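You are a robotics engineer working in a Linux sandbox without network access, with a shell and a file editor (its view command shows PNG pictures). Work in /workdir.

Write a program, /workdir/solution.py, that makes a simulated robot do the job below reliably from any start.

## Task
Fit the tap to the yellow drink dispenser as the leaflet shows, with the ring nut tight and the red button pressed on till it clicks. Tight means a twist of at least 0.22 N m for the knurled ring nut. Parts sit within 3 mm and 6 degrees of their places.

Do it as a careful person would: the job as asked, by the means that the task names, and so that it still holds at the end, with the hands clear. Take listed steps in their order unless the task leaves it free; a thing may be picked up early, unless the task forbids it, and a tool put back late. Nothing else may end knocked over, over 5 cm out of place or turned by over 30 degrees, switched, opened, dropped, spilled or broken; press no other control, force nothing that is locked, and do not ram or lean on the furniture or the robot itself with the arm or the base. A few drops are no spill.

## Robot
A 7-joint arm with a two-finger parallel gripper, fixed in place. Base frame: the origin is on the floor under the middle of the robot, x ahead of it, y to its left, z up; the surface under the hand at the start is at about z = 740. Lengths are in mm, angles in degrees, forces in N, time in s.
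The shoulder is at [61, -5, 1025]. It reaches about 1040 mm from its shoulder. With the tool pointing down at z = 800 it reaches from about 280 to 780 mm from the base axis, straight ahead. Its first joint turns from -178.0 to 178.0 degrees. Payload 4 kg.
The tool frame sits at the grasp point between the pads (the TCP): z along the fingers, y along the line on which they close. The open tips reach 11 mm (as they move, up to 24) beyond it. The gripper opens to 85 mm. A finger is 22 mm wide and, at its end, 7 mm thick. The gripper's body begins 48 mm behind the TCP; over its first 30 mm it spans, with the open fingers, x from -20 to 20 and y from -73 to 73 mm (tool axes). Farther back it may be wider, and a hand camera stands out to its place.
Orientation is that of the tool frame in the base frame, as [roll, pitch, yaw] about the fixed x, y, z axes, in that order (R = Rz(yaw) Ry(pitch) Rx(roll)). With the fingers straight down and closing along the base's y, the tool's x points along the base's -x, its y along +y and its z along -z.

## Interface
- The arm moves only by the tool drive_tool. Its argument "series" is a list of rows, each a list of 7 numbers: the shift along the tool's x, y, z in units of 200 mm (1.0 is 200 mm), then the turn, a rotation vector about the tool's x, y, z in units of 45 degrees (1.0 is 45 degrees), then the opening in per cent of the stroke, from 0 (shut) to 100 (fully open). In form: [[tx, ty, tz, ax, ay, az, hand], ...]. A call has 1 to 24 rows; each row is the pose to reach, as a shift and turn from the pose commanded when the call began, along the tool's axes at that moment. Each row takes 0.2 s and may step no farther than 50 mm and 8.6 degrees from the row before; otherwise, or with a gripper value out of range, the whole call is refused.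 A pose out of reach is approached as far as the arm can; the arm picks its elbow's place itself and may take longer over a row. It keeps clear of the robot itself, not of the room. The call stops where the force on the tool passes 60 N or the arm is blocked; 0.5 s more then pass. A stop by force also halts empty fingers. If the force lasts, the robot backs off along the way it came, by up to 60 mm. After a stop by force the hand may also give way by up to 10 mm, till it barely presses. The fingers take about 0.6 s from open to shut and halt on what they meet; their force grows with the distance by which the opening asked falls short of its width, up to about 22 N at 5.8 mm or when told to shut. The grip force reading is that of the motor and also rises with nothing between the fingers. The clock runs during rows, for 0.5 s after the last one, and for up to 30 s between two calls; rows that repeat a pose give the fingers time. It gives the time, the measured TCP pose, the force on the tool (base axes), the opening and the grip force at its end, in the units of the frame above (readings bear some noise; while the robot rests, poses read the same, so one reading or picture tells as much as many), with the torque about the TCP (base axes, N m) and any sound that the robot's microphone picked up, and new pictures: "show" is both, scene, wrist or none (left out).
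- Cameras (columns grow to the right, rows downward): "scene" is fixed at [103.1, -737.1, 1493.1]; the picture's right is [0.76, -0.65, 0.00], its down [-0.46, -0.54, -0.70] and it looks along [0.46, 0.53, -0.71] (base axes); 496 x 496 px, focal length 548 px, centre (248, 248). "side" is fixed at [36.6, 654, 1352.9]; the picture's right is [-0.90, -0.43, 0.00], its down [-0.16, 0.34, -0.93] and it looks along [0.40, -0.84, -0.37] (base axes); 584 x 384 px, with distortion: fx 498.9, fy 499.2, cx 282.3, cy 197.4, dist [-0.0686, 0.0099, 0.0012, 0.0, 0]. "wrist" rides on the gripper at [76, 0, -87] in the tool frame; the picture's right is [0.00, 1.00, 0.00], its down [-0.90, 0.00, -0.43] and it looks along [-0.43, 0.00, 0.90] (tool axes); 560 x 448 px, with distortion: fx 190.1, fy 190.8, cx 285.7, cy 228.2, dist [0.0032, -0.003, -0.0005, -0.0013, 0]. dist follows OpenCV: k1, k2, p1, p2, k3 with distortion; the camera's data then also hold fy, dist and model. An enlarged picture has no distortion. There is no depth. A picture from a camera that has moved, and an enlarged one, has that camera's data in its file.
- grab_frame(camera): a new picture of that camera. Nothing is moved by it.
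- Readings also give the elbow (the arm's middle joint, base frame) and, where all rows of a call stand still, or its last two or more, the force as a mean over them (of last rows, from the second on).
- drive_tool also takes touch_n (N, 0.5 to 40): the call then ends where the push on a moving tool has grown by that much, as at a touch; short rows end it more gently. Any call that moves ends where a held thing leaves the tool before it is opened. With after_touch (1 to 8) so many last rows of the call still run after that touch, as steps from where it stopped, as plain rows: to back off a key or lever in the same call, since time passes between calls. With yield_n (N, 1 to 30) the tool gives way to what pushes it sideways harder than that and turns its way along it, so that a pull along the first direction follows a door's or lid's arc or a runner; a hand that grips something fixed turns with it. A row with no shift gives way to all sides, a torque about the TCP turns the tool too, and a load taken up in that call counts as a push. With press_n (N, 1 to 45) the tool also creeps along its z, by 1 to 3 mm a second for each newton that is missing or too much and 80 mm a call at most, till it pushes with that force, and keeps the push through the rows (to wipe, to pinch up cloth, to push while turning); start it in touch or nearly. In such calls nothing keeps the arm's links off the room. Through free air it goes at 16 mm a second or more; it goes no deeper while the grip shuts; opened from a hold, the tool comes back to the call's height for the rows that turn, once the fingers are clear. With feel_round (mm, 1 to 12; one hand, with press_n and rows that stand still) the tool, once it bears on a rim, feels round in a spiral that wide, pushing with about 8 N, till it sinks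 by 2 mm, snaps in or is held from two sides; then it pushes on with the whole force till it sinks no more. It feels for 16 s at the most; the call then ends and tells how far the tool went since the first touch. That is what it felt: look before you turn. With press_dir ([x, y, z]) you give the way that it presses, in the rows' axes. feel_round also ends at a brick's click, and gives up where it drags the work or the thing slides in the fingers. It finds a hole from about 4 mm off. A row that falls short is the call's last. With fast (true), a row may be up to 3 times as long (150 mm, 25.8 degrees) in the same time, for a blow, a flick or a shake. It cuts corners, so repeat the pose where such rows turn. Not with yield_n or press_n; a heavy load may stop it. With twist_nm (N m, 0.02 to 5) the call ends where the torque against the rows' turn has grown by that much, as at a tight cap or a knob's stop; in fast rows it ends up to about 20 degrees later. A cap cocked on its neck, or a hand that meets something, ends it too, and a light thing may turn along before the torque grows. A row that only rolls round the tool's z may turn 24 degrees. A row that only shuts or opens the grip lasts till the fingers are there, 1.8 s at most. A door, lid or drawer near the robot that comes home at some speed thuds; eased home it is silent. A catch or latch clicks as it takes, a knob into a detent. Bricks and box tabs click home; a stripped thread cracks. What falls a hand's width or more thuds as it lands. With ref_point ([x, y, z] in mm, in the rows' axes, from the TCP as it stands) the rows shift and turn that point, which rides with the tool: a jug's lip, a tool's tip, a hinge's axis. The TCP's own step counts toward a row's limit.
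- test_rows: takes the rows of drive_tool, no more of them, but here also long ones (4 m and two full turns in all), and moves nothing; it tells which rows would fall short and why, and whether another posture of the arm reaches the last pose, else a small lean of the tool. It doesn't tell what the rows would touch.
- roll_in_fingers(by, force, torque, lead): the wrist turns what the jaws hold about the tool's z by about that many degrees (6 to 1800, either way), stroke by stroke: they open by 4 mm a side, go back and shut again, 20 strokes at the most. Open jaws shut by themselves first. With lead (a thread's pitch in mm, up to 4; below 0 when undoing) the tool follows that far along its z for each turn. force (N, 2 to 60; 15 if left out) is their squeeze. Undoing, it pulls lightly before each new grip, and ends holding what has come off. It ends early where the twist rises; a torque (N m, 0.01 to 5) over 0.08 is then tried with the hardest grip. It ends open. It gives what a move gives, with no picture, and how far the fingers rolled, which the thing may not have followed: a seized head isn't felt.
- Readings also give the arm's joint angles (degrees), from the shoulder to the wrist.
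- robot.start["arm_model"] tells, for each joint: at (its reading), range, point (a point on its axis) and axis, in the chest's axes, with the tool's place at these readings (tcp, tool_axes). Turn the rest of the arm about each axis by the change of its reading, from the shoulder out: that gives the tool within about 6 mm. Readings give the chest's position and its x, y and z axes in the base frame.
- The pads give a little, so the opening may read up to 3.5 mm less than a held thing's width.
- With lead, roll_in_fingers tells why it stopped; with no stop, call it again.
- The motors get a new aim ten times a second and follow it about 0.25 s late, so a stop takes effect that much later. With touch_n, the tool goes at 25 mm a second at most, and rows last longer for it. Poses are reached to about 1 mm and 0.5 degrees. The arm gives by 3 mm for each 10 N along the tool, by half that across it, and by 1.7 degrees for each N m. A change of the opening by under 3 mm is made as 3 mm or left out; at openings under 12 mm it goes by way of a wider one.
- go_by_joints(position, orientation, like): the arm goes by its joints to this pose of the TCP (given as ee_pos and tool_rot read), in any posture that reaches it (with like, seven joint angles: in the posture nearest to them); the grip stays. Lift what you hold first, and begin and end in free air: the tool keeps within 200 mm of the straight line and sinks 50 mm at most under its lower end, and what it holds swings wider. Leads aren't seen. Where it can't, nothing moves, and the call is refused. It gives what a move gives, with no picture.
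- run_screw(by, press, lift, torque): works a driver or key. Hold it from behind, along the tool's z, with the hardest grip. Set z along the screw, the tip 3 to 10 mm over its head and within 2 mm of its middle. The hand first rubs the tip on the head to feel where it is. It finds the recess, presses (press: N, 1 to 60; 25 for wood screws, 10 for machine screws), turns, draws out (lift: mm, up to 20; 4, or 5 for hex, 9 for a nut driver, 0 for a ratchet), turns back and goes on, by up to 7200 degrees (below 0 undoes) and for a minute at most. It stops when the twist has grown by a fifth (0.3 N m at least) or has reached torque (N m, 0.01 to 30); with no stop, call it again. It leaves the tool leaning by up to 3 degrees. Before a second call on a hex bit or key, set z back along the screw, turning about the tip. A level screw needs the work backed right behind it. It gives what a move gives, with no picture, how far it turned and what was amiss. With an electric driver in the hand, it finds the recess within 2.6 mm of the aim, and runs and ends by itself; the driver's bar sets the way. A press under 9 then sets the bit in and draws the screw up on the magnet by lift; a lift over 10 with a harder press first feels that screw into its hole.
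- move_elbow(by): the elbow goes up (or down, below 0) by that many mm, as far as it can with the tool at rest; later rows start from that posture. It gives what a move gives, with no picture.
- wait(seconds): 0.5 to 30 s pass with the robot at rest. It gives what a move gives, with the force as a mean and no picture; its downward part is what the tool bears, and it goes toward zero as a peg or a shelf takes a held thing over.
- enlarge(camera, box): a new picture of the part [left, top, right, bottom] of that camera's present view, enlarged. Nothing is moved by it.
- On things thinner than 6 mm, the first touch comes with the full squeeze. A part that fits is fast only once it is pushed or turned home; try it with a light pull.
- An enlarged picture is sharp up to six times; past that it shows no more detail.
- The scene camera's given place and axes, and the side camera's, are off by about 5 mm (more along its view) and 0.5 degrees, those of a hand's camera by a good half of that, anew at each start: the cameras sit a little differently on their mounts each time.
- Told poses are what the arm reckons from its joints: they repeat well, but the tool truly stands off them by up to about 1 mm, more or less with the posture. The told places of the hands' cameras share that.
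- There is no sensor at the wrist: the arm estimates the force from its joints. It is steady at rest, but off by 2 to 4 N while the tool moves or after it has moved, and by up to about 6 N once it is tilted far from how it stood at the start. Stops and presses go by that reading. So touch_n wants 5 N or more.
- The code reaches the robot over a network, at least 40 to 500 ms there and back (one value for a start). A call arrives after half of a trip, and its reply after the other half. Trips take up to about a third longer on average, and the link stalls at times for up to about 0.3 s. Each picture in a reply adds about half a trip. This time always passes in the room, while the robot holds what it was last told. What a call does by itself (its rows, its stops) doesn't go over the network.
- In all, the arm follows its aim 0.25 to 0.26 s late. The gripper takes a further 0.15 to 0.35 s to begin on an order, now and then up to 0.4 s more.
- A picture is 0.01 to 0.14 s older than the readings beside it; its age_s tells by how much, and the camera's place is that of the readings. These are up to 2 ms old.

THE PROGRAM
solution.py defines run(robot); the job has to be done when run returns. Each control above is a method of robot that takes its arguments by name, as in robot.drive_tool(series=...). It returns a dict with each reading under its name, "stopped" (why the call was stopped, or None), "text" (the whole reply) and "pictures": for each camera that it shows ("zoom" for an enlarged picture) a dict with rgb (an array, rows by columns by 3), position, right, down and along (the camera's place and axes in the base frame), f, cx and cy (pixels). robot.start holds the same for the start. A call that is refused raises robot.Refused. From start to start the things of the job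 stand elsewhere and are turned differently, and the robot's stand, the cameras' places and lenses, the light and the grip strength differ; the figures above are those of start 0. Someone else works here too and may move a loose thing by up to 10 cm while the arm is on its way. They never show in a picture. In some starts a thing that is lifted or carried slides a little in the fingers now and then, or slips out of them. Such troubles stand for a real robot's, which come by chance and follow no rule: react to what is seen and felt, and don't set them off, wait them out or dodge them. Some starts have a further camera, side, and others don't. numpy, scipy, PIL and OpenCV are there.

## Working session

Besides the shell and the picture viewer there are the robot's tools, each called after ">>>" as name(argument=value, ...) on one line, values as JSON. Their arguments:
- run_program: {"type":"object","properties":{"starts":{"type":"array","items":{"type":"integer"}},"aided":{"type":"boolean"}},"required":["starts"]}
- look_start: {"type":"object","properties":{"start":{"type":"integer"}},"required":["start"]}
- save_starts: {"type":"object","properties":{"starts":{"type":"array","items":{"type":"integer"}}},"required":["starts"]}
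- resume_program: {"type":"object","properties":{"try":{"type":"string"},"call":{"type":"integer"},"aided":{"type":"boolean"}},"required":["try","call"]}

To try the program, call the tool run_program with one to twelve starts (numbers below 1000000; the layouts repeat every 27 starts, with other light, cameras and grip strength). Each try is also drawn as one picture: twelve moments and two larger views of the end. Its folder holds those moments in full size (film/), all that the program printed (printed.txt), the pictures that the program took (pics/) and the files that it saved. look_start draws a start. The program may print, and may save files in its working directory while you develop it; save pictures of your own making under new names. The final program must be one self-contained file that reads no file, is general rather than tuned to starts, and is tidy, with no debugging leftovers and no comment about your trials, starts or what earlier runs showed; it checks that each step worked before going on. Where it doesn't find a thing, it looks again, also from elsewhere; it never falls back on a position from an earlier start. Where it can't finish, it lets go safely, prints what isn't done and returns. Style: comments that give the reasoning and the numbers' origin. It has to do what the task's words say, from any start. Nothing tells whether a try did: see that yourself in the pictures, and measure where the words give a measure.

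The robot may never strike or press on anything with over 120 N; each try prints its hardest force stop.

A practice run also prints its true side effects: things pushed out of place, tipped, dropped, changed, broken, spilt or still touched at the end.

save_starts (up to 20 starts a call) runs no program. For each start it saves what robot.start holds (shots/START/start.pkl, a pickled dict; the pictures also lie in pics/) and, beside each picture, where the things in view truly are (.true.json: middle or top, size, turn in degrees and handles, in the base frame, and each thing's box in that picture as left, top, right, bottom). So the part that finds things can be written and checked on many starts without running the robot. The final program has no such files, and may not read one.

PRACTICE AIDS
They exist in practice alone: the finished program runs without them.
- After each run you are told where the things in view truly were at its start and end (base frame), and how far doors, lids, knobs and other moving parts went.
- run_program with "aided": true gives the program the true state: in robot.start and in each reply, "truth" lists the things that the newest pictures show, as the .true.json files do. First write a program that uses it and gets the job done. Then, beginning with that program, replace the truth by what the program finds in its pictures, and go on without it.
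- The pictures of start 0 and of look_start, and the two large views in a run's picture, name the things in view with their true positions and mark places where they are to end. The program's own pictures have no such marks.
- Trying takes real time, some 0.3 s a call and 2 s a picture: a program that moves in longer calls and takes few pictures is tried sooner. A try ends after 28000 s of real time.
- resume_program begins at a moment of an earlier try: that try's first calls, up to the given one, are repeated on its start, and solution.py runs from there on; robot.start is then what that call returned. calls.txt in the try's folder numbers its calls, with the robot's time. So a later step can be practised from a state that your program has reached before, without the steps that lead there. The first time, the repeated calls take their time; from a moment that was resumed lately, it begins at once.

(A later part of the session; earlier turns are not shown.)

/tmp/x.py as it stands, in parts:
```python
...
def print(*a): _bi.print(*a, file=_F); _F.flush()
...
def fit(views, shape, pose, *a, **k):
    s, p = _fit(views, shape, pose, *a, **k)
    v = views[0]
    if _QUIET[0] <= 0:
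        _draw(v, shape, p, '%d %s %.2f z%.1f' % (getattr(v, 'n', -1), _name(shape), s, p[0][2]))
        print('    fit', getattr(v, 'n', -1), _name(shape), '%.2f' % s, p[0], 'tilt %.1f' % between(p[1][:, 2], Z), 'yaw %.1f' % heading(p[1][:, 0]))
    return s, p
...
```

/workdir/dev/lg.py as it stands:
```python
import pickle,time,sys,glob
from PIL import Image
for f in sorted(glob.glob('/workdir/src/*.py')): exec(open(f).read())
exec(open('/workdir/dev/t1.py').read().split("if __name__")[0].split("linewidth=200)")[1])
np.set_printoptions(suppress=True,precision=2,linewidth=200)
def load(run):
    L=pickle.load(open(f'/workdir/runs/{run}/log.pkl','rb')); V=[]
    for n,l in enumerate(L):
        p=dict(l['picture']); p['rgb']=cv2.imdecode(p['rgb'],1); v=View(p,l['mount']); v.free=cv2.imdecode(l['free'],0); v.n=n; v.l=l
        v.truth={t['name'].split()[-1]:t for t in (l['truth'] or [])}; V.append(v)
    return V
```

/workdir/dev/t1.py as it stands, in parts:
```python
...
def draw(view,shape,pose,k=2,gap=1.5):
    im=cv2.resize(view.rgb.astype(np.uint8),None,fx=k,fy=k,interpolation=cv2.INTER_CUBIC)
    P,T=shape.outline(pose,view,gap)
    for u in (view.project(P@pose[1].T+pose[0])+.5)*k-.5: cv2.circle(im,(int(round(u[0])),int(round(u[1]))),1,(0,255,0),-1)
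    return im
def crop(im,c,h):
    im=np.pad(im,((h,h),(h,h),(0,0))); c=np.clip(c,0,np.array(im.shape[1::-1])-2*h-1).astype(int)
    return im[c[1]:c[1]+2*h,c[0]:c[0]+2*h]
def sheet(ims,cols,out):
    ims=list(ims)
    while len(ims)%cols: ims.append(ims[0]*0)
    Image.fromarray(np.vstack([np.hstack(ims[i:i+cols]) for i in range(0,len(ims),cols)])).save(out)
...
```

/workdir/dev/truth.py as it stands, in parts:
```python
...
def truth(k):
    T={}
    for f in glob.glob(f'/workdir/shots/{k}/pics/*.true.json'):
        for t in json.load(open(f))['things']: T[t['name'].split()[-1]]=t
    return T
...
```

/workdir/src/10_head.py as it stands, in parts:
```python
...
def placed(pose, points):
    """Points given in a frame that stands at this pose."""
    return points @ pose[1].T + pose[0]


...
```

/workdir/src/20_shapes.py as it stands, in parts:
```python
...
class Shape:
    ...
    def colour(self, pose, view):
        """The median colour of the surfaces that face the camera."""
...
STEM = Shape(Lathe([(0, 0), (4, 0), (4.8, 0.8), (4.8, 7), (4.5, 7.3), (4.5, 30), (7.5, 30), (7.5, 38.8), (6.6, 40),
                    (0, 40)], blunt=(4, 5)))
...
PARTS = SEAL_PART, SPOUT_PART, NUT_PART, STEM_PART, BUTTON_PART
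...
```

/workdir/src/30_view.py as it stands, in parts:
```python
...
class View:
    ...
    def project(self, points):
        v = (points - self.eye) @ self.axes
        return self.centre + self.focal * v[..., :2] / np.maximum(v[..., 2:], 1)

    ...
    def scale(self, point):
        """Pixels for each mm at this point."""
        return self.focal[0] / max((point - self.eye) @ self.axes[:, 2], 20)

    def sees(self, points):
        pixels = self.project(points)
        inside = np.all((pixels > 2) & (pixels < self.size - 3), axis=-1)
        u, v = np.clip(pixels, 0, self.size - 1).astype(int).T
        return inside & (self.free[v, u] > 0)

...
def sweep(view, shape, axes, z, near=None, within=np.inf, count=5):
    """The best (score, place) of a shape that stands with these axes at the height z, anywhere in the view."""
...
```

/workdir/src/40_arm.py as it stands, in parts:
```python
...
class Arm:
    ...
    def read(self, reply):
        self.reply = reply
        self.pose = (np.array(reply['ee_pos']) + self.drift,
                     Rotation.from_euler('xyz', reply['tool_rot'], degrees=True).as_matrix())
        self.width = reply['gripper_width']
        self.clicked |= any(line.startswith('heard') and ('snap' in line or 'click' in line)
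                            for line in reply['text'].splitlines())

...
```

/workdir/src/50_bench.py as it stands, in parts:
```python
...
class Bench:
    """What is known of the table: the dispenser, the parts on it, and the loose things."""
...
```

View /workdir/runs/022_start31/film.png

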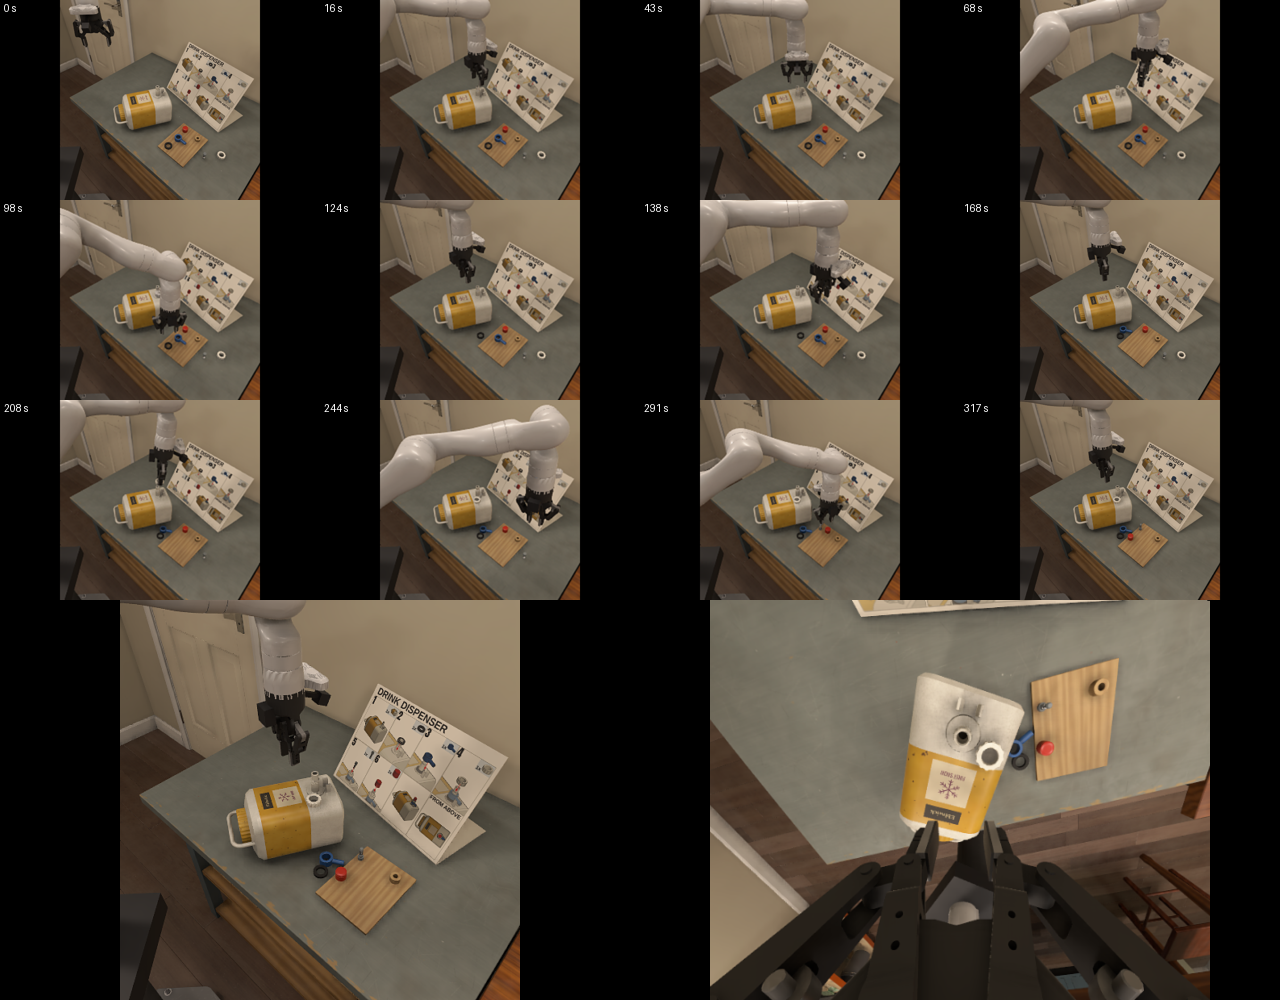

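```bash
cd /workdir && python - <<'EOF'
import pickle,numpy as np
s=pickle.load(open('shots/0/start.pkl','rb'))
m=s['arm_model']
for k,v in m.items(): print(k,v)
EOF
grep -n "pick False" -B16 runs/019_start0/trace.txt | cut -c1-220 | tail -22; echo; grep -n "pick False" -B16 runs/019_start10/trace.txt | cut -c1-220 | tail -22; head -40 runs/019_start10/trace.txt | cut -c1-200; cat dev/t1.py | head -40
```

```text
at [15.28, 12.61, 35.42, 78.29, -7.34, 91.38, -160.62]
range [[-175.0, 175.0], [-126.0, 126.0], [-175.0, 175.0], [2.0, 145.0], [-175.0, 175.0], [-117.0, 117.0], [-175.0, 175.0]]
point [[60.0, 0.0, -128.4], [61.4, -5.2, 0.0], [107.4, 0.8, 205.3], [153.8, 18.9, 409.8], [352.6, -44.1, 414.0], [452.6, -78.9, 416.5], [452.7, -78.5, 249.0]]
axis [[0.0, 0.0, 1.0], [-0.2636, 0.9646, 0.0], [-0.2107, -0.0576, -0.9759], [0.3307, 0.9352, -0.1266], [-0.9435, 0.3304, -0.0239], [0.3305, 0.9438, 0.0012], [-0.0002, -0.0012, 1.0]]
slides [False, False, False, False, False, False, False]
tcp [452.7, -78.4, 107.0]
tool_axes [[-1.0, -0.0015, -0.0002], [-0.0015, 1.0, 0.0012], [0.0002, 0.0012, -1.0]]
63-    fit 22 stem 0.49 [572.43 332.66 748.6 ] tilt 0.0 yaw 0.0
64-      #55 drive 11 124.2 [311.1, 377.4, 1041.0] [179.7, -0.2, 137.7] F [0.2, 2.0, -1.6] Tz 0.17 w 84.7 0.1 j7 80.0
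65-  < {'spout': [491.0, -408.6, 748.6], 'button': [553.5, -400.3, 748.6], 'holder': [553.6, -475.3, 740.6], 'seal': [432.3, -382.3, 748.6], 'ring nut': [494.7, -559.2, 740.6]}
66-  < get_ready None
67-  > fit_part seal #56
68-  > pick seal #56
69-  > choose_grasp seal #56
70-  < choose_grasp (224, 0)
71-      #57 drive 20 131.5 [559.4, -22.5, 1033.6] [-179.6, 0.1, -19.9] F [0.6, 2.7, -1.0] Tz 0.16 w 48.0 0.2 j7 -1.9
72-      #58 drive 16 135.6 [433.1, -383.4, 1027.8] [179.9, 0.0, -135.8] F [-0.9, 2.1, -2.2] Tz 0.04 w 48.0 0.0 j7 -63.9
73-      #59 drive 20 142.6 [433.0, -383.2, 872.9] [179.9, 0.0, -135.8] F [0.2, 1.6, 0.3] Tz 0.01 w 48.0 0.1 j7 -56.7
74-      #60 drive 7 145.5 [433.0, -382.9, 826.4] [179.9, 0.0, -135.8] F [0.9, 2.1, 0.6] Tz 0.06 w 48.0 0.0 j7 -54.1
75-    fit 24 seal 0.76 [ 449.98 -409.04  740.6 ] tilt 0.0 yaw 0.0
76-    fit 24 seal 0.92 [ 446.94 -409.59  748.6 ] tilt 0.0 yaw 0.0
77-    fit 24 seal 0.44 [ 448.25 -401.45  740.6 ] tilt 0.0 yaw 0.0
78-    fit 24 seal 0.45 [ 444.91 -403.23  748.6 ] tilt 0.0 yaw 0.0
79:  < pick False

362-      #247 drive 3 406.8 [375.0, -506.2, 994.8] [180.0, -0.5, -138.7] F [0.0, -0.3, -0.3] Tz 0.01 w 69.8 0.2 j7 -73.3
363-  > measure_stub #248
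364-    fit 47 stub 0.72 [ 321.71 -552.08  939.87] tilt 0.0 yaw -48.0
365-  < measure_stub True [ 321.71 -552.08  939.87] -51.2 
366-    fit 46 nut 0.72 [ 321.76 -552.11  914.21] tilt 0.0 yaw -51.2
367-  < seated True
368-  < fit_part None
369-  > fit_part valve stem #248
370-  > pick valve stem #248
371-  > choose_grasp valve stem #248
372-  < choose_grasp (0, 0)
373-      #249 drive 20 413.3 [38.5, -691.2, 1028.8] [172.9, 0.2, 0.2] F [0.0, -0.7, -1.2] Tz 0.05 w 27.4 0.0 j7 92.0
374-      #250 drive 20 420.2 [38.4, -691.0, 874.5] [179.3, -0.1, 0.2] F [1.1, -0.7, 1.5] Tz -0.02 w 27.4 0.1 j7 92.1
375-      #251 drive 4 422.0 [38.3, -691.0, 851.3] [-179.8, 0.2, 0.2] F [1.6, -1.4, 1.1] Tz 0.2 w 27.4 0.1 j7 92.0
376-    fit 49 stem 0.55 [  38.73 -690.74  739.87] tilt 0.0 yaw 0.0
377-    fit 49 stem 0.34 [  41.94 -690.66  747.87] tilt 0.0 yaw 0.0
378:  < pick False
  > get_ready #0
  > find_dispenser #0
      #2 drive 3 1.6 [444.8, -240.3, 1119.9] [180.0, 0.0, -179.9] F [0.6, 1.2, 1.5] Tz 0.2 w 85.3 0.0 j7 -139.0
      #3 go_by 0 9.7 [171.3, -481.9, 1119.7] [179.9, 0.2, -77.2] F [1.5, 1.1, 2.8] Tz 0.04 w 85.3 0.0 j7 4.8
      #5 drive 3 11.3 [236.1, -453.5, 1120.9] [180.0, -0.4, -68.8] F [1.1, 1.1, 0.8] Tz 0.13 w 85.3 0.0 j7 4.1
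  > measure_stub #7
    fit 2 stub 0.64 [ 325.46 -552.18  940.  ] tilt 0.0 yaw -50.0
  < measure_stub True [ 325.46 -552.18  940.  ] -48.8 
  < find_dispenser None [ 325.46 -552.18  940.  ] -48.8 
  > calibrate #7
      #8 drive 6 14.8 [326.0, -551.8, 985.3] [179.9, 0.0, -64.1] F [2.1, 1.4, 0.0] Tz 0.05 w 60.1 0.0 j7 3.6
  > measure_stub #9
  < measure_stub False [ 325.46 -552.18  940.  ] -48.8 
  < calibrate False [ 325.46 -552.18  940.  ] -48.8 [0. 0. 0. 0. 0. 0.]
  > find_dispenser #9
      #11 drive 4 17.3 [325.1, -551.1, 1120.6] [179.9, -2.6, -64.1] F [1.6, 0.7, 1.0] Tz 0.15 w 60.1 0.1 j7 2.2
      #12 go_by 0 19.9 [170.7, -482.0, 1120.2] [-180.0, 0.0, -76.7] F [0.1, 1.6, 2.3] Tz 0.11 w 60.5 0.0 j7 4.5
      #14 drive 3 21.7 [238.2, -453.7, 1119.8] [-179.9, 0.0, -69.2] F [1.7, -1.4, 0.3] Tz 0.23 w 60.1 0.1 j7 2.8
  > measure_stub #16
    fit 6 stub 0.64 [ 324.94 -552.19  940.  ] tilt 0.0 yaw -52.0
  < measure_stub True [ 324.94 -552.19  940.  ] -48.7 
  < find_dispenser None [ 324.94 -552.19  940.  ] -48.7 
  > calibrate #16
      #17 drive 6 25.1 [324.6, -552.8, 984.6] [179.9, -0.1, -64.8] F [2.0, 2.2, 1.6] Tz 0.04 w 60.1 0.1 j7 3.0
  > measure_stub #18
  < measure_stub True [ 320.42 -549.07  940.  ] -47.0 
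      #19 drive 2 28.2 [324.4, -552.7, 985.0] [179.9, -0.1, -64.8] F [1.9, 2.1, 1.5] Tz 0.06 w 0.0 33.5 j7 3.0
      #20 drive 13 30.9 [322.0, -550.9, 963.8] [179.9, -0.1, -64.8] F [-0.2, 0.8, 2.7] Tz 0.2 w 0.0 33.7 j7 3.4 stopped in row 10: the force on the tool changed by as much as was asked; the commanded 
      #21 drive 2 32.1 [319.3, -550.1, 982.6] [179.9, -0.2, -64.8] F [2.5, -0.7, 2.4] Tz 0.14 w 0.0 34.0 j7 3.5
      #22 drive 2 33.8 [319.2, -550.0, 981.7] [179.9, -0.1, -64.8] F [2.7, -1.0, 1.9] Tz 0.18 w 59.8 0.1 j7 3.5
      #23 drive 2 34.8 [320.2, -549.9, 981.7] [-180.0, 0.4, -64.3] F [0.0, -2.4, 2.1] Tz 0.15 w 59.8 0.0 j7 3.9
      #25 drive 16 39.0 [319.7, -549.9, 981.5] [180.0, -0.2, 55.6] F [2.2, 1.6, 1.9] Tz 0.02 w 59.8 0.0 j7 114.5
      #27 drive 9 41.9 [257.7, -545.5, 988.2] [-179.8, -0.2, -4.3] F [3.2, 1.8, 1.9] Tz 0.22 w 59.8 0.0 j7 64.9
      #29 drive 9 44.7 [301.6, -514.4, 1110.4] [180.0, 0.2, -64.5] F [-0.3, 0.7, 0.1] Tz 0.14 w 59.8 0.0 j7 3.5
      #31 drive 9 47.4 [354.7, -498.3, 988.4] [-179.9, 0.3, -124.3] F [0.6, 0.2, 1.1] Tz 0.11 w 59.8 0.0 j7 -55.8
      #33 drive 9 50.2 [319.9, -549.7, 982.6] [-180.0, 0.1, 175.6] F [0.4, 0.7, 0.7] Tz 0.08 w 59.8 0.0 j7 -106.4
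  < calibrate True [ 322.24 -550.81  939.87] -47.0 [-1.28 -0.67  7.11  0.19  0.15  0.7 ]
  > survey #34
      #35 drive 20 58.7 [369.5, -549.2, 1037.3] [-180.0, 0.2, -38.9] F [-1.1, 1.0, 2.4] Tz 0.01 w 85.3 0.1 j7 24.2
      #36 drive 10 61.4 [392.9, -547.1, 1040.7] [-180.0, -0.2, 25.5] F [1.1, 0.6, 1.4] Tz 0.06 w 85.3 0.1 j7 84.3
import pickle,time
from PIL import Image
for f in ('10_head','20_shapes','30_view'): exec(open(f'/workdir/src/{f}.py').read())
np.set_printoptions(suppress=True,precision=2,linewidth=200)
def draw(view,shape,pose,k=2,gap=1.5):
    im=cv2.resize(view.rgb.astype(np.uint8),None,fx=k,fy=k,interpolation=cv2.INTER_CUBIC)
    P,T=shape.outline(pose,view,gap)
    for u in (view.project(P@pose[1].T+pose[0])+.5)*k-.5: cv2.circle(im,(int(round(u[0])),int(round(u[1]))),1,(0,255,0),-1)
    return im
def crop(im,c,h):
    im=np.pad(im,((h,h),(h,h),(0,0))); c=np.clip(c,0,np.array(im.shape[1::-1])-2*h-1).astype(int)
    return im[c[1]:c[1]+2*h,c[0]:c[0]+2*h]
def sheet(ims,cols,out):
    ims=list(ims)
    while len(ims)%cols: ims.append(ims[0]*0)
    Image.fromarray(np.vstack([np.hstack(ims[i:i+cols]) for i in range(0,len(ims),cols)])).save(out)
if __name__=='__main__':
    L=pickle.load(open('runs/003_start0/log.pkl','rb'))
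    mount=pickle.load(open('/tmp/x.pkl','rb'))[4:]
    ims=[]
    for l in L:
        n=l['name'].split('_')[0]
        sh,z={'stub':(STUB,940),'seal':(SEAL,748),'spout':(SPOUT,748),'button':(BUTTON,748),'nut':(NUT,740),'stem':(STEM,740)}[n]
        v=View(l['zoom'],mount); t=time.time()
        ax=turn(Z*-90)
        c=sweep(v,sh,ax,z); t1=time.time()
        s,pose=fit([v],sh,(c[0][1],ax),free_shifts(v,c[0][1]),[Z*2] if n=='spout' else [])
        print(l['name'],[round(a,2) for a,b in c[:3]],c[0][1],'fit',round(s,2),pose[0],round(heading(pose[1][:,0]),1),sh.colour(pose,v),'%.2f %.2f'%(t1-t,time.time()-t1))
        if l['name'] in ('stub_4','seal_0','spout_0','button_0','nut_0','stem_0'): ims.append(crop(draw(v,sh,pose),2*v.project(pose[0]+pose[1]@sh.middle),320))
    sheet(ims,3,'/tmp/a.png')
```

```bash
cd /workdir && cat > /tmp/a.py <<'EOF'
exec(open('dev/lg.py').read())
import os
ims=[]
for run in sorted(os.listdir('runs')):
    if not run.startswith(('019','017')) or not os.path.exists(f'runs/{run}/log.pkl'): continue
    V=load(run); out=[]
    for v in V:
        t=v.truth.get('stem')
        if not t or t['centre'][2]>770 or t['tilt']>5: continue
        p=np.array(t['centre'])-Z*20
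        if v.sees(placed((p,np.eye(3)),STEM.points)).mean()<0.85: continue
        c=sweep(v,STEM,np.eye(3),p[2],p,5,count=1)
        if not c: continue
        s,pose=fit([v],STEM,(c[0][1],np.eye(3)),(X,Y))
        out.append('%d:%.1f %.2f/%.2f'%(v.n,v.scale(p),c[0][0],s))
        if s<0.6 and len(ims)<24:
            k=6/v.scale(p); im=crop(draw(v,STEM,pose,k,gap=3),k*v.project(pose[0]+Z*20),110); cv2.putText(im,f'{run[4:]} {v.n} {s:.2f}',(2,12),0,.45,(255,255,0)); ims.append(im)
    print(run,out)
sheet(ims,6,'/tmp/a.png')
EOF
python /tmp/a.py
```

```text
017_start0 ['14:1.6 0.60/0.59']
017_start1 ['13:1.7 0.58/0.59', '33:2.4 0.59/0.57', '48:1.7 0.63/0.63', '49:2.1 0.61/0.60', '50:5.1 0.67/0.67']
017_start4 ['19:1.7 0.60/0.59', '36:2.7 0.61/0.64', '50:1.7 0.66/0.62', '51:2.1 0.65/0.65', '52:5.0 0.71/0.64']
017_start6 ['19:1.7 0.58/0.61', '36:2.5 0.59/0.57', '52:1.7 0.64/0.65', '53:2.2 0.64/0.64', '54:5.2 0.70/0.65']
019_start0 ['14:1.6 0.66/0.66', '43:2.4 0.59/0.55', '56:2.1 0.64/0.62', '57:5.1 0.70/0.68']
019_start10 ['19:1.6 0.65/0.66', '48:2.2 0.58/0.59', '49:5.3 0.61/0.54', '50:1.7 0.58/0.56', '51:2.2 0.62/0.64', '52:5.3 0.60/0.56']
019_start11 ['21:1.8 0.84/0.81', '22:1.9 0.78/0.82', '23:1.6 0.80/0.80', '24:2.3 0.64/0.77', '32:1.9 0.79/0.79', '34:1.7 0.75/0.78', '35:1.6 0.70/0.69', '52:1.8 0.80/0.81', '53:2.2 0.74/0.75', '54:5.1 0.80/0.80']
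019_start12 ['1:1.0 0.58/0.58', '12:1.8 0.64/0.61', '32:2.7 0.70/0.70']
019_start13 ['13:1.5 0.60/0.61', '42:2.1 0.61/0.64', '43:5.1 0.66/0.63']
019_start2 ['0:0.5 0.41/0.68', '15:1.8 0.61/0.61', '32:2.0 0.48/0.58', '44:2.2 0.63/0.64', '45:5.2 0.70/0.62']
019_start3 ['15:1.6 0.71/0.71', '27:1.5 0.59/0.56', '32:2.0 0.71/0.72', '34:2.0 0.17/0.15', '44:2.2 0.64/0.66', '45:5.1 0.66/0.69']
019_start5 ['4:0.5 0.62/0.61', '15:1.7 0.58/0.59', '34:2.0 0.62/0.61', '44:2.2 0.66/0.64', '45:5.2 0.76/0.73']
019_start7 ['0:0.5 0.63/0.64', '13:1.9 0.67/0.65', '14:1.5 0.73/0.72']
019_start8 ['18:1.8 0.72/0.71', '21:1.8 0.71/0.71', '47:2.1 0.66/0.64', '48:5.1 0.70/0.68']
019_start9 ['13:1.6 0.61/0.62', '32:1.9 0.72/0.68', '42:2.1 0.66/0.69', '43:5.0 0.65/0.75']
```

View /tmp/a.png

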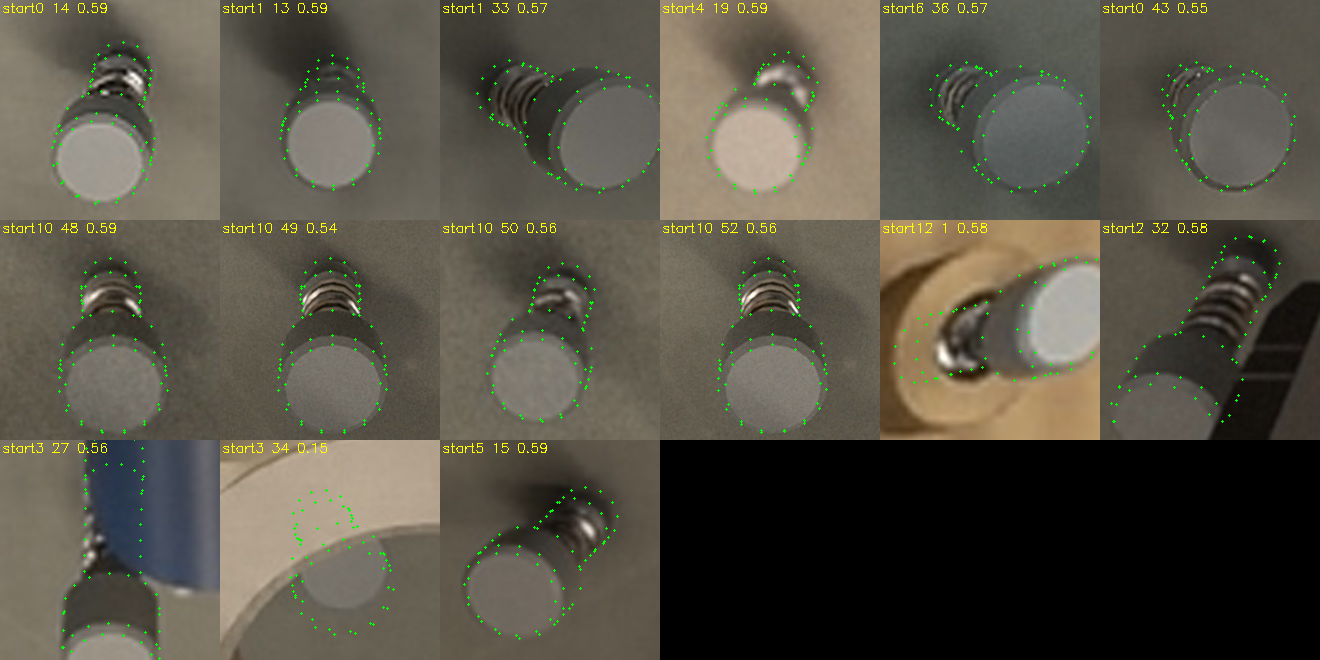

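```bash
cd /workdir && grep -n "stem" runs/019_start0/trace.txt | head -12 | cut -c1-150; cat > /tmp/b.py <<'EOF'
exec(open('dev/lg.py').read())
import os
from multiprocessing import Pool
from types import SimpleNamespace
KEY=dict(zip(PARTS,('seal','spout','nut','stem','button')))
def job(run):
    V=load(run); out=[]
    for v in V:
        if not (v.l['point'][2]<800): continue
        for part in PARTS:
            t=v.truth.get(KEY[part])
            for s0,p in sweep(v,part.core,np.eye(3),744,count=4):
                if s0<0.3 or v.sees(placed((p,np.eye(3)),part.core.points)).mean()<0.85: continue
                ray=p+part.core.middle-v.eye
                s,pose=max([fit([v],part.core,(p+ray*(z-p[2])/ray[2],np.eye(3)),(X,Y)) for z in (740,748)],key=lambda f:f[0])
                d=np.linalg.norm(pose[0][:2]-t['centre'][:2]) if t else 999
                b=Bench.__new__(Bench); b.white=np.array([1.08,1,.9])
                tint=b.tint(part.core.colour(pose,v),v)
                out.append((run,v.n,KEY[part],v.scale(p),s0,s,d,tint,tint in part.tints,pose[0]))
    return out
runs=[r for r in sorted(os.listdir('runs')) if r.startswith(('019','017')) and os.path.exists(f'runs/{r}/log.pkl')]
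with Pool(8) as P: R=sum(P.map(job,runs),[])
pickle.dump(R,open('/tmp/R.pkl','wb'))
for k in KEY.values():
  for near in (0,1):
    r=[x for x in R if x[2]==k and (x[3]>3.5)==near]
    T=sorted(x[5] for x in r if x[6]<5); F=sorted(((round(x[5],2),x[0][4:],x[1]) for x in r if x[6]>12 and x[8]),reverse=True)
    print(k,'near' if near else 'far','true',len(T),np.round(T[:6],2),'false',F[:6])
EOF
nproc; time OMP_NUM_THREADS=1 python /tmp/b.py
```

```text
62:    fit 22 stem 0.47 [571.92 331.59 740.6 ] tilt 0.0 yaw 0.0
63:    fit 22 stem 0.49 [572.43 332.66 748.6 ] tilt 0.0 yaw 0.0
103:    fit 27 stem 0.33 [ 495.28 -408.23  740.6 ] tilt 0.0 yaw 0.0
104:    fit 27 stem 0.36 [ 495.67 -405.6   748.6 ] tilt 0.0 yaw 0.0
105:    fit 27 stem 0.49 [ 495.55 -402.37  740.6 ] tilt 0.0 yaw 0.0
106:    fit 27 stem 0.47 [ 495.68 -399.84  748.6 ] tilt 0.0 yaw 0.0
107:    fit 27 stem 0.49 [ 495.55 -402.37  740.6 ] tilt 0.0 yaw 0.0
108:    fit 27 stem 0.47 [ 495.66 -399.84  748.6 ] tilt 0.0 yaw 0.0
226:    fit 43 stem 0.57 [ 436.78 -567.49  740.6 ] tilt 0.0 yaw 0.0
227:    fit 43 stem 0.40 [ 436.25 -569.47  748.6 ] tilt 0.0 yaw 0.0
434:  > fit_part valve stem #288
435:  > pick valve stem #288
2
seal far true 41 [0.56 0.78 0.8  0.85 0.89 0.89] false [(0.5, 'start9', 14), (0.5, 'start4', 20), (0.45, 'start11', 32)]
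seal near true 26 [0.34 0.34 0.34 0.34 0.37 0.4 ] false [(0.28, 'start11', 33)]
spout far true 2 [0.3 0.3] false [(0.95, 'start9', 14), (0.95, 'start9', 14), (0.94, 'start12', 12), (0.93, 'start8', 19), (0.93, 'start12', 13), (0.92, 'start6', 20)]
spout near true 0 [] false [(0.91, 'start8', 28), (0.89, 'start12', 33), (0.89, 'start12', 33), (0.88, 'start11', 33), (0.83, 'start5', 25), (0.83, 'start5', 25)]
nut far true 29 [0.32 0.76 0.78 0.79 0.79 0.79] false [(0.94, 'start4', 17), (0.85, 'start12', 11), (0.39, 'start0', 10), (0.38, 'start0', 10), (0.37, 'start0', 10), (0.35, 'start6', 51)]
nut near true 23 [0.21 0.23 0.23 0.23 0.23 0.24] false [(0.23, 'start11', 25)]
stem far true 35 [0.55 0.56 0.57 0.59 0.59 0.59] false [(0.67, 'start12', 12), (0.61, 'start2', 12), (0.6, 'start8', 17), (0.57, 'start4', 17), (0.53, 'start4', 17), (0.5, 'start5', 15)]
stem near true 15 [0.54 0.56 0.62 0.62 0.63 0.64] false [(0.29, 'start5', 25), (0.26, 'start6', 37), (0.26, 'start11', 41), (0.23, 'start4', 29), (0.21, 'start8', 36)]
button far true 65 [0.41 0.41 0.45 0.47 0.51 0.55] false [(0.46, 'start13', 22), (0.43, 'start6', 15), (0.42, 'start6', 51), (0.41, 'start12', 19), (0.41, 'start12', 15), (0.38, 'start10', 16)]
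button near true 28 [0.22 0.28 0.28 0.3  0.31 0.32] false [(0.35, 'start9', 51)]
real	2m43.999s
user	5m17.904s
sys	0m6.396s
```

```bash
cd /workdir && cat > /tmp/c.py <<'EOF'
exec(open('dev/lg.py').read())
R=pickle.load(open('/tmp/R.pkl','rb'))
KEY=dict(zip(('seal','spout','nut','stem','button'),PARTS))
ims=[];C={}
for x in sorted(R,key=lambda x:-x[5]):
    if x[2] in('nut','stem','seal') and x[6]>12 and x[8] and x[5]>0.45 and len(ims)<18:
        if x[0] not in C: C[x[0]]=load(x[0])
        v=C[x[0]][x[1]]; pose=x[9],np.eye(3); k=4/v.scale(pose[0])
        im=crop(draw(v,KEY[x[2]].shape,pose,k,gap=3),k*v.project(pose[0]+Z*10),110); cv2.putText(im,f'{x[0][4:]} {v.n} {x[2]} {x[5]:.2f} d{x[6]:.0f}',(2,12),0,.4,(255,255,0)); ims.append(im)
sheet(ims,6,'/tmp/a.png')
v=load('019_start0')[14]
b=Bench.__new__(Bench); b.white=np.array([1.08,1,.9])
print(v.truth['stem']['centre'])
for s,p in sweep(v,STEM,np.eye(3),744.6,count=8): print(s,p,b.tint(STEM.colour((p,np.eye(3)),v),v),STEM.colour((p,np.eye(3)),v),v.sees(placed((p,np.eye(3)),STEM.points)).mean())
EOF
python /tmp/c.py; sed -n 30,62p runs/019_start0/trace.txt | cut -c1-130
```

```text
[438.0, -569.0, 760.0]
0.33467721939086914 [ 435.58 -566.07  744.6 ] plain [160. 155. 146.] 1.0
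0.28295040130615234 [ 529.28 -512.35  744.6 ] wood [187. 146.  96.] 1.0
0.28181442618370056 [ 300.   -492.68  744.6 ] wood [184. 151. 109.] 1.0
0.26775193214416504 [ 288.26 -549.12  744.6 ] black [41. 33. 26.] 1.0
0.2638290226459503 [ 396.81 -513.35  744.6 ] wood [199. 159. 110.] 1.0
0.2638203203678131 [ 392.63 -408.42  744.6 ] wood [196.5 156.5 106. ] 0.9929906542056075
0.2586158514022827 [ 429.64 -569.57  744.6 ] plain [132. 127. 121.] 1.0
0.24964696168899536 [ 259.29 -522.97  744.6 ] black [38. 27. 21.] 1.0
    fit 12 spout 0.88 [ 491.43 -408.61  748.6 ] tilt 0.0 yaw -90.1
    fit 12 button 0.88 [ 555.57 -397.58  740.6 ] tilt 0.0 yaw 0.0
    fit 12 button 0.89 [ 553.46 -400.32  748.6 ] tilt 0.0 yaw 0.0
    fit 12 button 0.62 [ 551.46 -403.12  740.6 ] tilt 0.0 yaw 0.0
    fit 12 button 0.65 [ 549.74 -405.69  748.6 ] tilt 0.0 yaw 0.0
    fit 12 holder 0.86 [ 553.57 -475.32  740.6 ] tilt 0.0 yaw 0.0
    fit 12 holder 0.82 [ 551.48 -476.36  748.6 ] tilt 0.0 yaw 0.0
      #32 drive 8 62.0 [300.8, -387.5, 1038.7] [-179.8, 0.4, -139.1] F [-0.1, 1.6, -1.7] Tz 0.06 w 84.7 0.1 j7 -68.5
    fit 13 seal 0.94 [ 436.47 -380.75  740.6 ] tilt 0.0 yaw 0.0
    fit 13 seal 0.95 [ 432.51 -381.9   748.6 ] tilt 0.0 yaw 0.0
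    fit 13 spout 0.91 [ 496.28 -407.1   740.6 ] tilt 0.0 yaw -91.3
    fit 13 spout 0.92 [ 490.99 -407.82  748.6 ] tilt 0.0 yaw -91.2
      #34 drive 8 66.5 [351.1, -571.3, 1039.1] [180.0, 0.2, -146.9] F [0.6, 1.6, 0.7] Tz 0.02 w 84.7 0.0 j7 -76.6
    fit 14 seal 0.94 [ 435.24 -377.31  740.6 ] tilt 0.0 yaw 0.0
    fit 14 seal 0.95 [ 432.28 -382.25  748.6 ] tilt 0.0 yaw 0.0
    fit 14 spout 0.85 [ 495.19 -404.66  740.6 ] tilt 0.0 yaw -89.8
    fit 14 spout 0.88 [ 491.05 -408.56  748.6 ] tilt 0.0 yaw -90.6
    fit 14 nut 0.82 [ 494.74 -559.15  740.6 ] tilt 0.0 yaw 0.0
    fit 14 nut 0.80 [ 490.28 -560.28  748.6 ] tilt 0.0 yaw 0.0
      #36 drive 10 71.4 [121.6, -452.8, 1037.8] [179.6, 0.3, -163.4] F [0.1, 2.3, -0.1] Tz 0.16 w 84.7 0.1 j7 -66.1
      #38 drive 8 75.7 [183.0, -629.6, 1037.9] [-179.9, 0.3, -162.9] F [0.3, 2.6, -1.2] Tz 0.07 w 84.7 0.0 j7 -75.9
    fit 16 button 0.34 [ 230.3  -690.57  740.6 ] tilt 0.0 yaw 0.0
    fit 16 button 0.30 [ 227.77 -689.43  748.6 ] tilt 0.0 yaw 0.0
      #40 drive 20 82.2 [609.0, -330.0, 1039.8] [180.0, -0.1, -8.4] F [-0.5, 1.1, -0.3] Tz 0.13 w 84.7 0.0 j7 26.1
      #41 drive 13 85.7 [699.2, -35.8, 1041.0] [179.8, 0.0, 81.1] F [0.6, 2.0, -0.8] Tz 0.03 w 85.2 0.2 j7 85.8
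      #43 drive 8 89.7 [510.1, 61.5, 1040.7] [179.7, -0.3, 89.3] F [0.2, 2.4, -0.4] Tz 0.12 w 84.7 0.1 j7 82.4
      #45 drive 20 96.1 [314.6, -379.3, 1038.7] [-179.6, 0.0, -65.7] F [1.9, 2.7, -0.6] Tz 0.0 w 84.7 0.1 j7 7.4
      #46 drive 17 100.4 [-69.5, -438.8, 1037.7] [179.9, 0.4, 172.4] F [0.1, 0.5, -1.0] Tz 0.03 w 84.7 0.1 j7 -49.3
      #48 drive 20 106.6 [474.9, -370.6, 1039.1] [179.9, 0.3, -32.9] F [0.5, 0.9, 1.1] Tz 0.12 w 84.7 0.1 j7 22.2
      #49 drive 18 111.2 [682.9, 141.6, 1041.3] [179.9, 0.1, 97.2] F [-1.2, 2.7, -0.5] Tz -0.02 w 84.7 0.0 j7 86.1
      #51 drive 10 115.5 [444.2, 241.4, 1039.9] [179.8, 0.1, 113.3] F [0.8, 2.3, -1.5] Tz 0.11 w 84.7 0.0 j7 82.0
      #53 drive 8 119.6 [619.4, 307.5, 1041.7] [179.8, 0.0, 113.3] F [-0.1, 3.1, -0.5] Tz 0.1 w 84.7 0.1 j7 85.6
    fit 22 stem 0.47 [571.92 331.59 740.6 ] tilt 0.0 yaw 0.0
```

View /tmp/a.png

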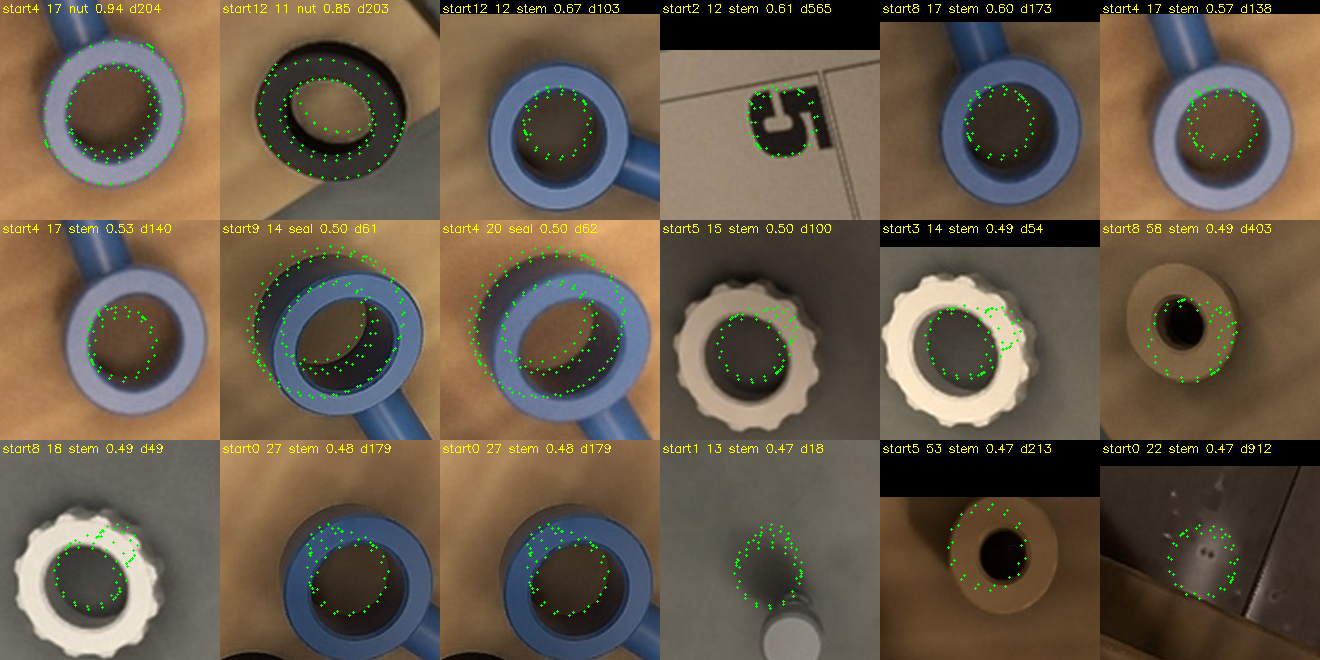

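```bash
cd /workdir && tail -5 runs/022_start30/trace.txt | cut -c1-220; tail -8 runs/022_start30/printed.txt | cut -c1-300; tail -3 runs/022_start30/calls.txt | cut -c1-300; ls runs/022_start30 runs/022_start33; df -h /workdir | tail -1; du -sh runs; free -m
```

```text
      #130 drive 17 250.2 [260.5, -416.3, 1025.8] [-179.6, 3.9, -64.7] F [1.3, -0.7, -0.5] Tz 0.05 w 14.7 36.2 j7 -4.7
      #131 drive 2 252.1 [260.4, -416.0, 1025.6] [-179.7, 3.4, -64.8] F [1.2, -0.5, 0.1] Tz 0.06 w 23.7 0.0 j7 -4.8 heard: thud, thud, thud, thud
      #132 wait 0 254.8 [260.4, -416.0, 1025.5] [-179.7, 3.4, -64.8] F [1.3, -0.6, 0.1] Tz 0.06 w 23.7 0.0 j7 -4.8
      #134 drive 20 260.4 [649.5, 33.2, 1034.9] [-179.9, 0.6, 86.3] F [0.6, 0.5, 0.4] Tz 0.09 w 85.2 0.1 j7 67.4
      #135 drive 2 261.5 [649.5, 32.9, 1034.7] [-179.8, 0.4, 86.2] F [0.0, 0.2, 0.2] Tz 0.13 w 85.2 0.1 j7 67.4
seal f 0.03 [ 115. -611.] -> (array([ 188., -525.,  744.]), 'tilt', 180, 'yaw', 71.0, 'moved 113')
spout f 0.41 [ 205. -558.] -> (array([ 209., -553.,  754.]), 'tilt', 7, 'yaw', 124.0, 'moved 6')
nut f 0.37 [ 181. -632.] -> (array([ 198., -613.,  755.]), 'tilt', 0, 'yaw', 93.0, 'moved 25')
stem f 1.00 [ 261. -416.] -> (array([647., -40.,   7.]), 'tilt', 85, 'yaw', 95.0, 'moved 539')
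134 260.4 s drive_tool
135 261.5 s drive_tool
136 261.6 s enlarge
runs/022_start30:
calls.txt
film
film.png
pics
printed.txt
solution.py
trace.txt

runs/022_start33:
pics
printed.txt
solution.py
trace.txt
/dev/vda        252G  2.4G   79G   3% /
977M	runs
               total        used        free      shared  buff/cache   available
Mem:            3987         297        3757          13         112        3689
Swap:              0           0           0
```

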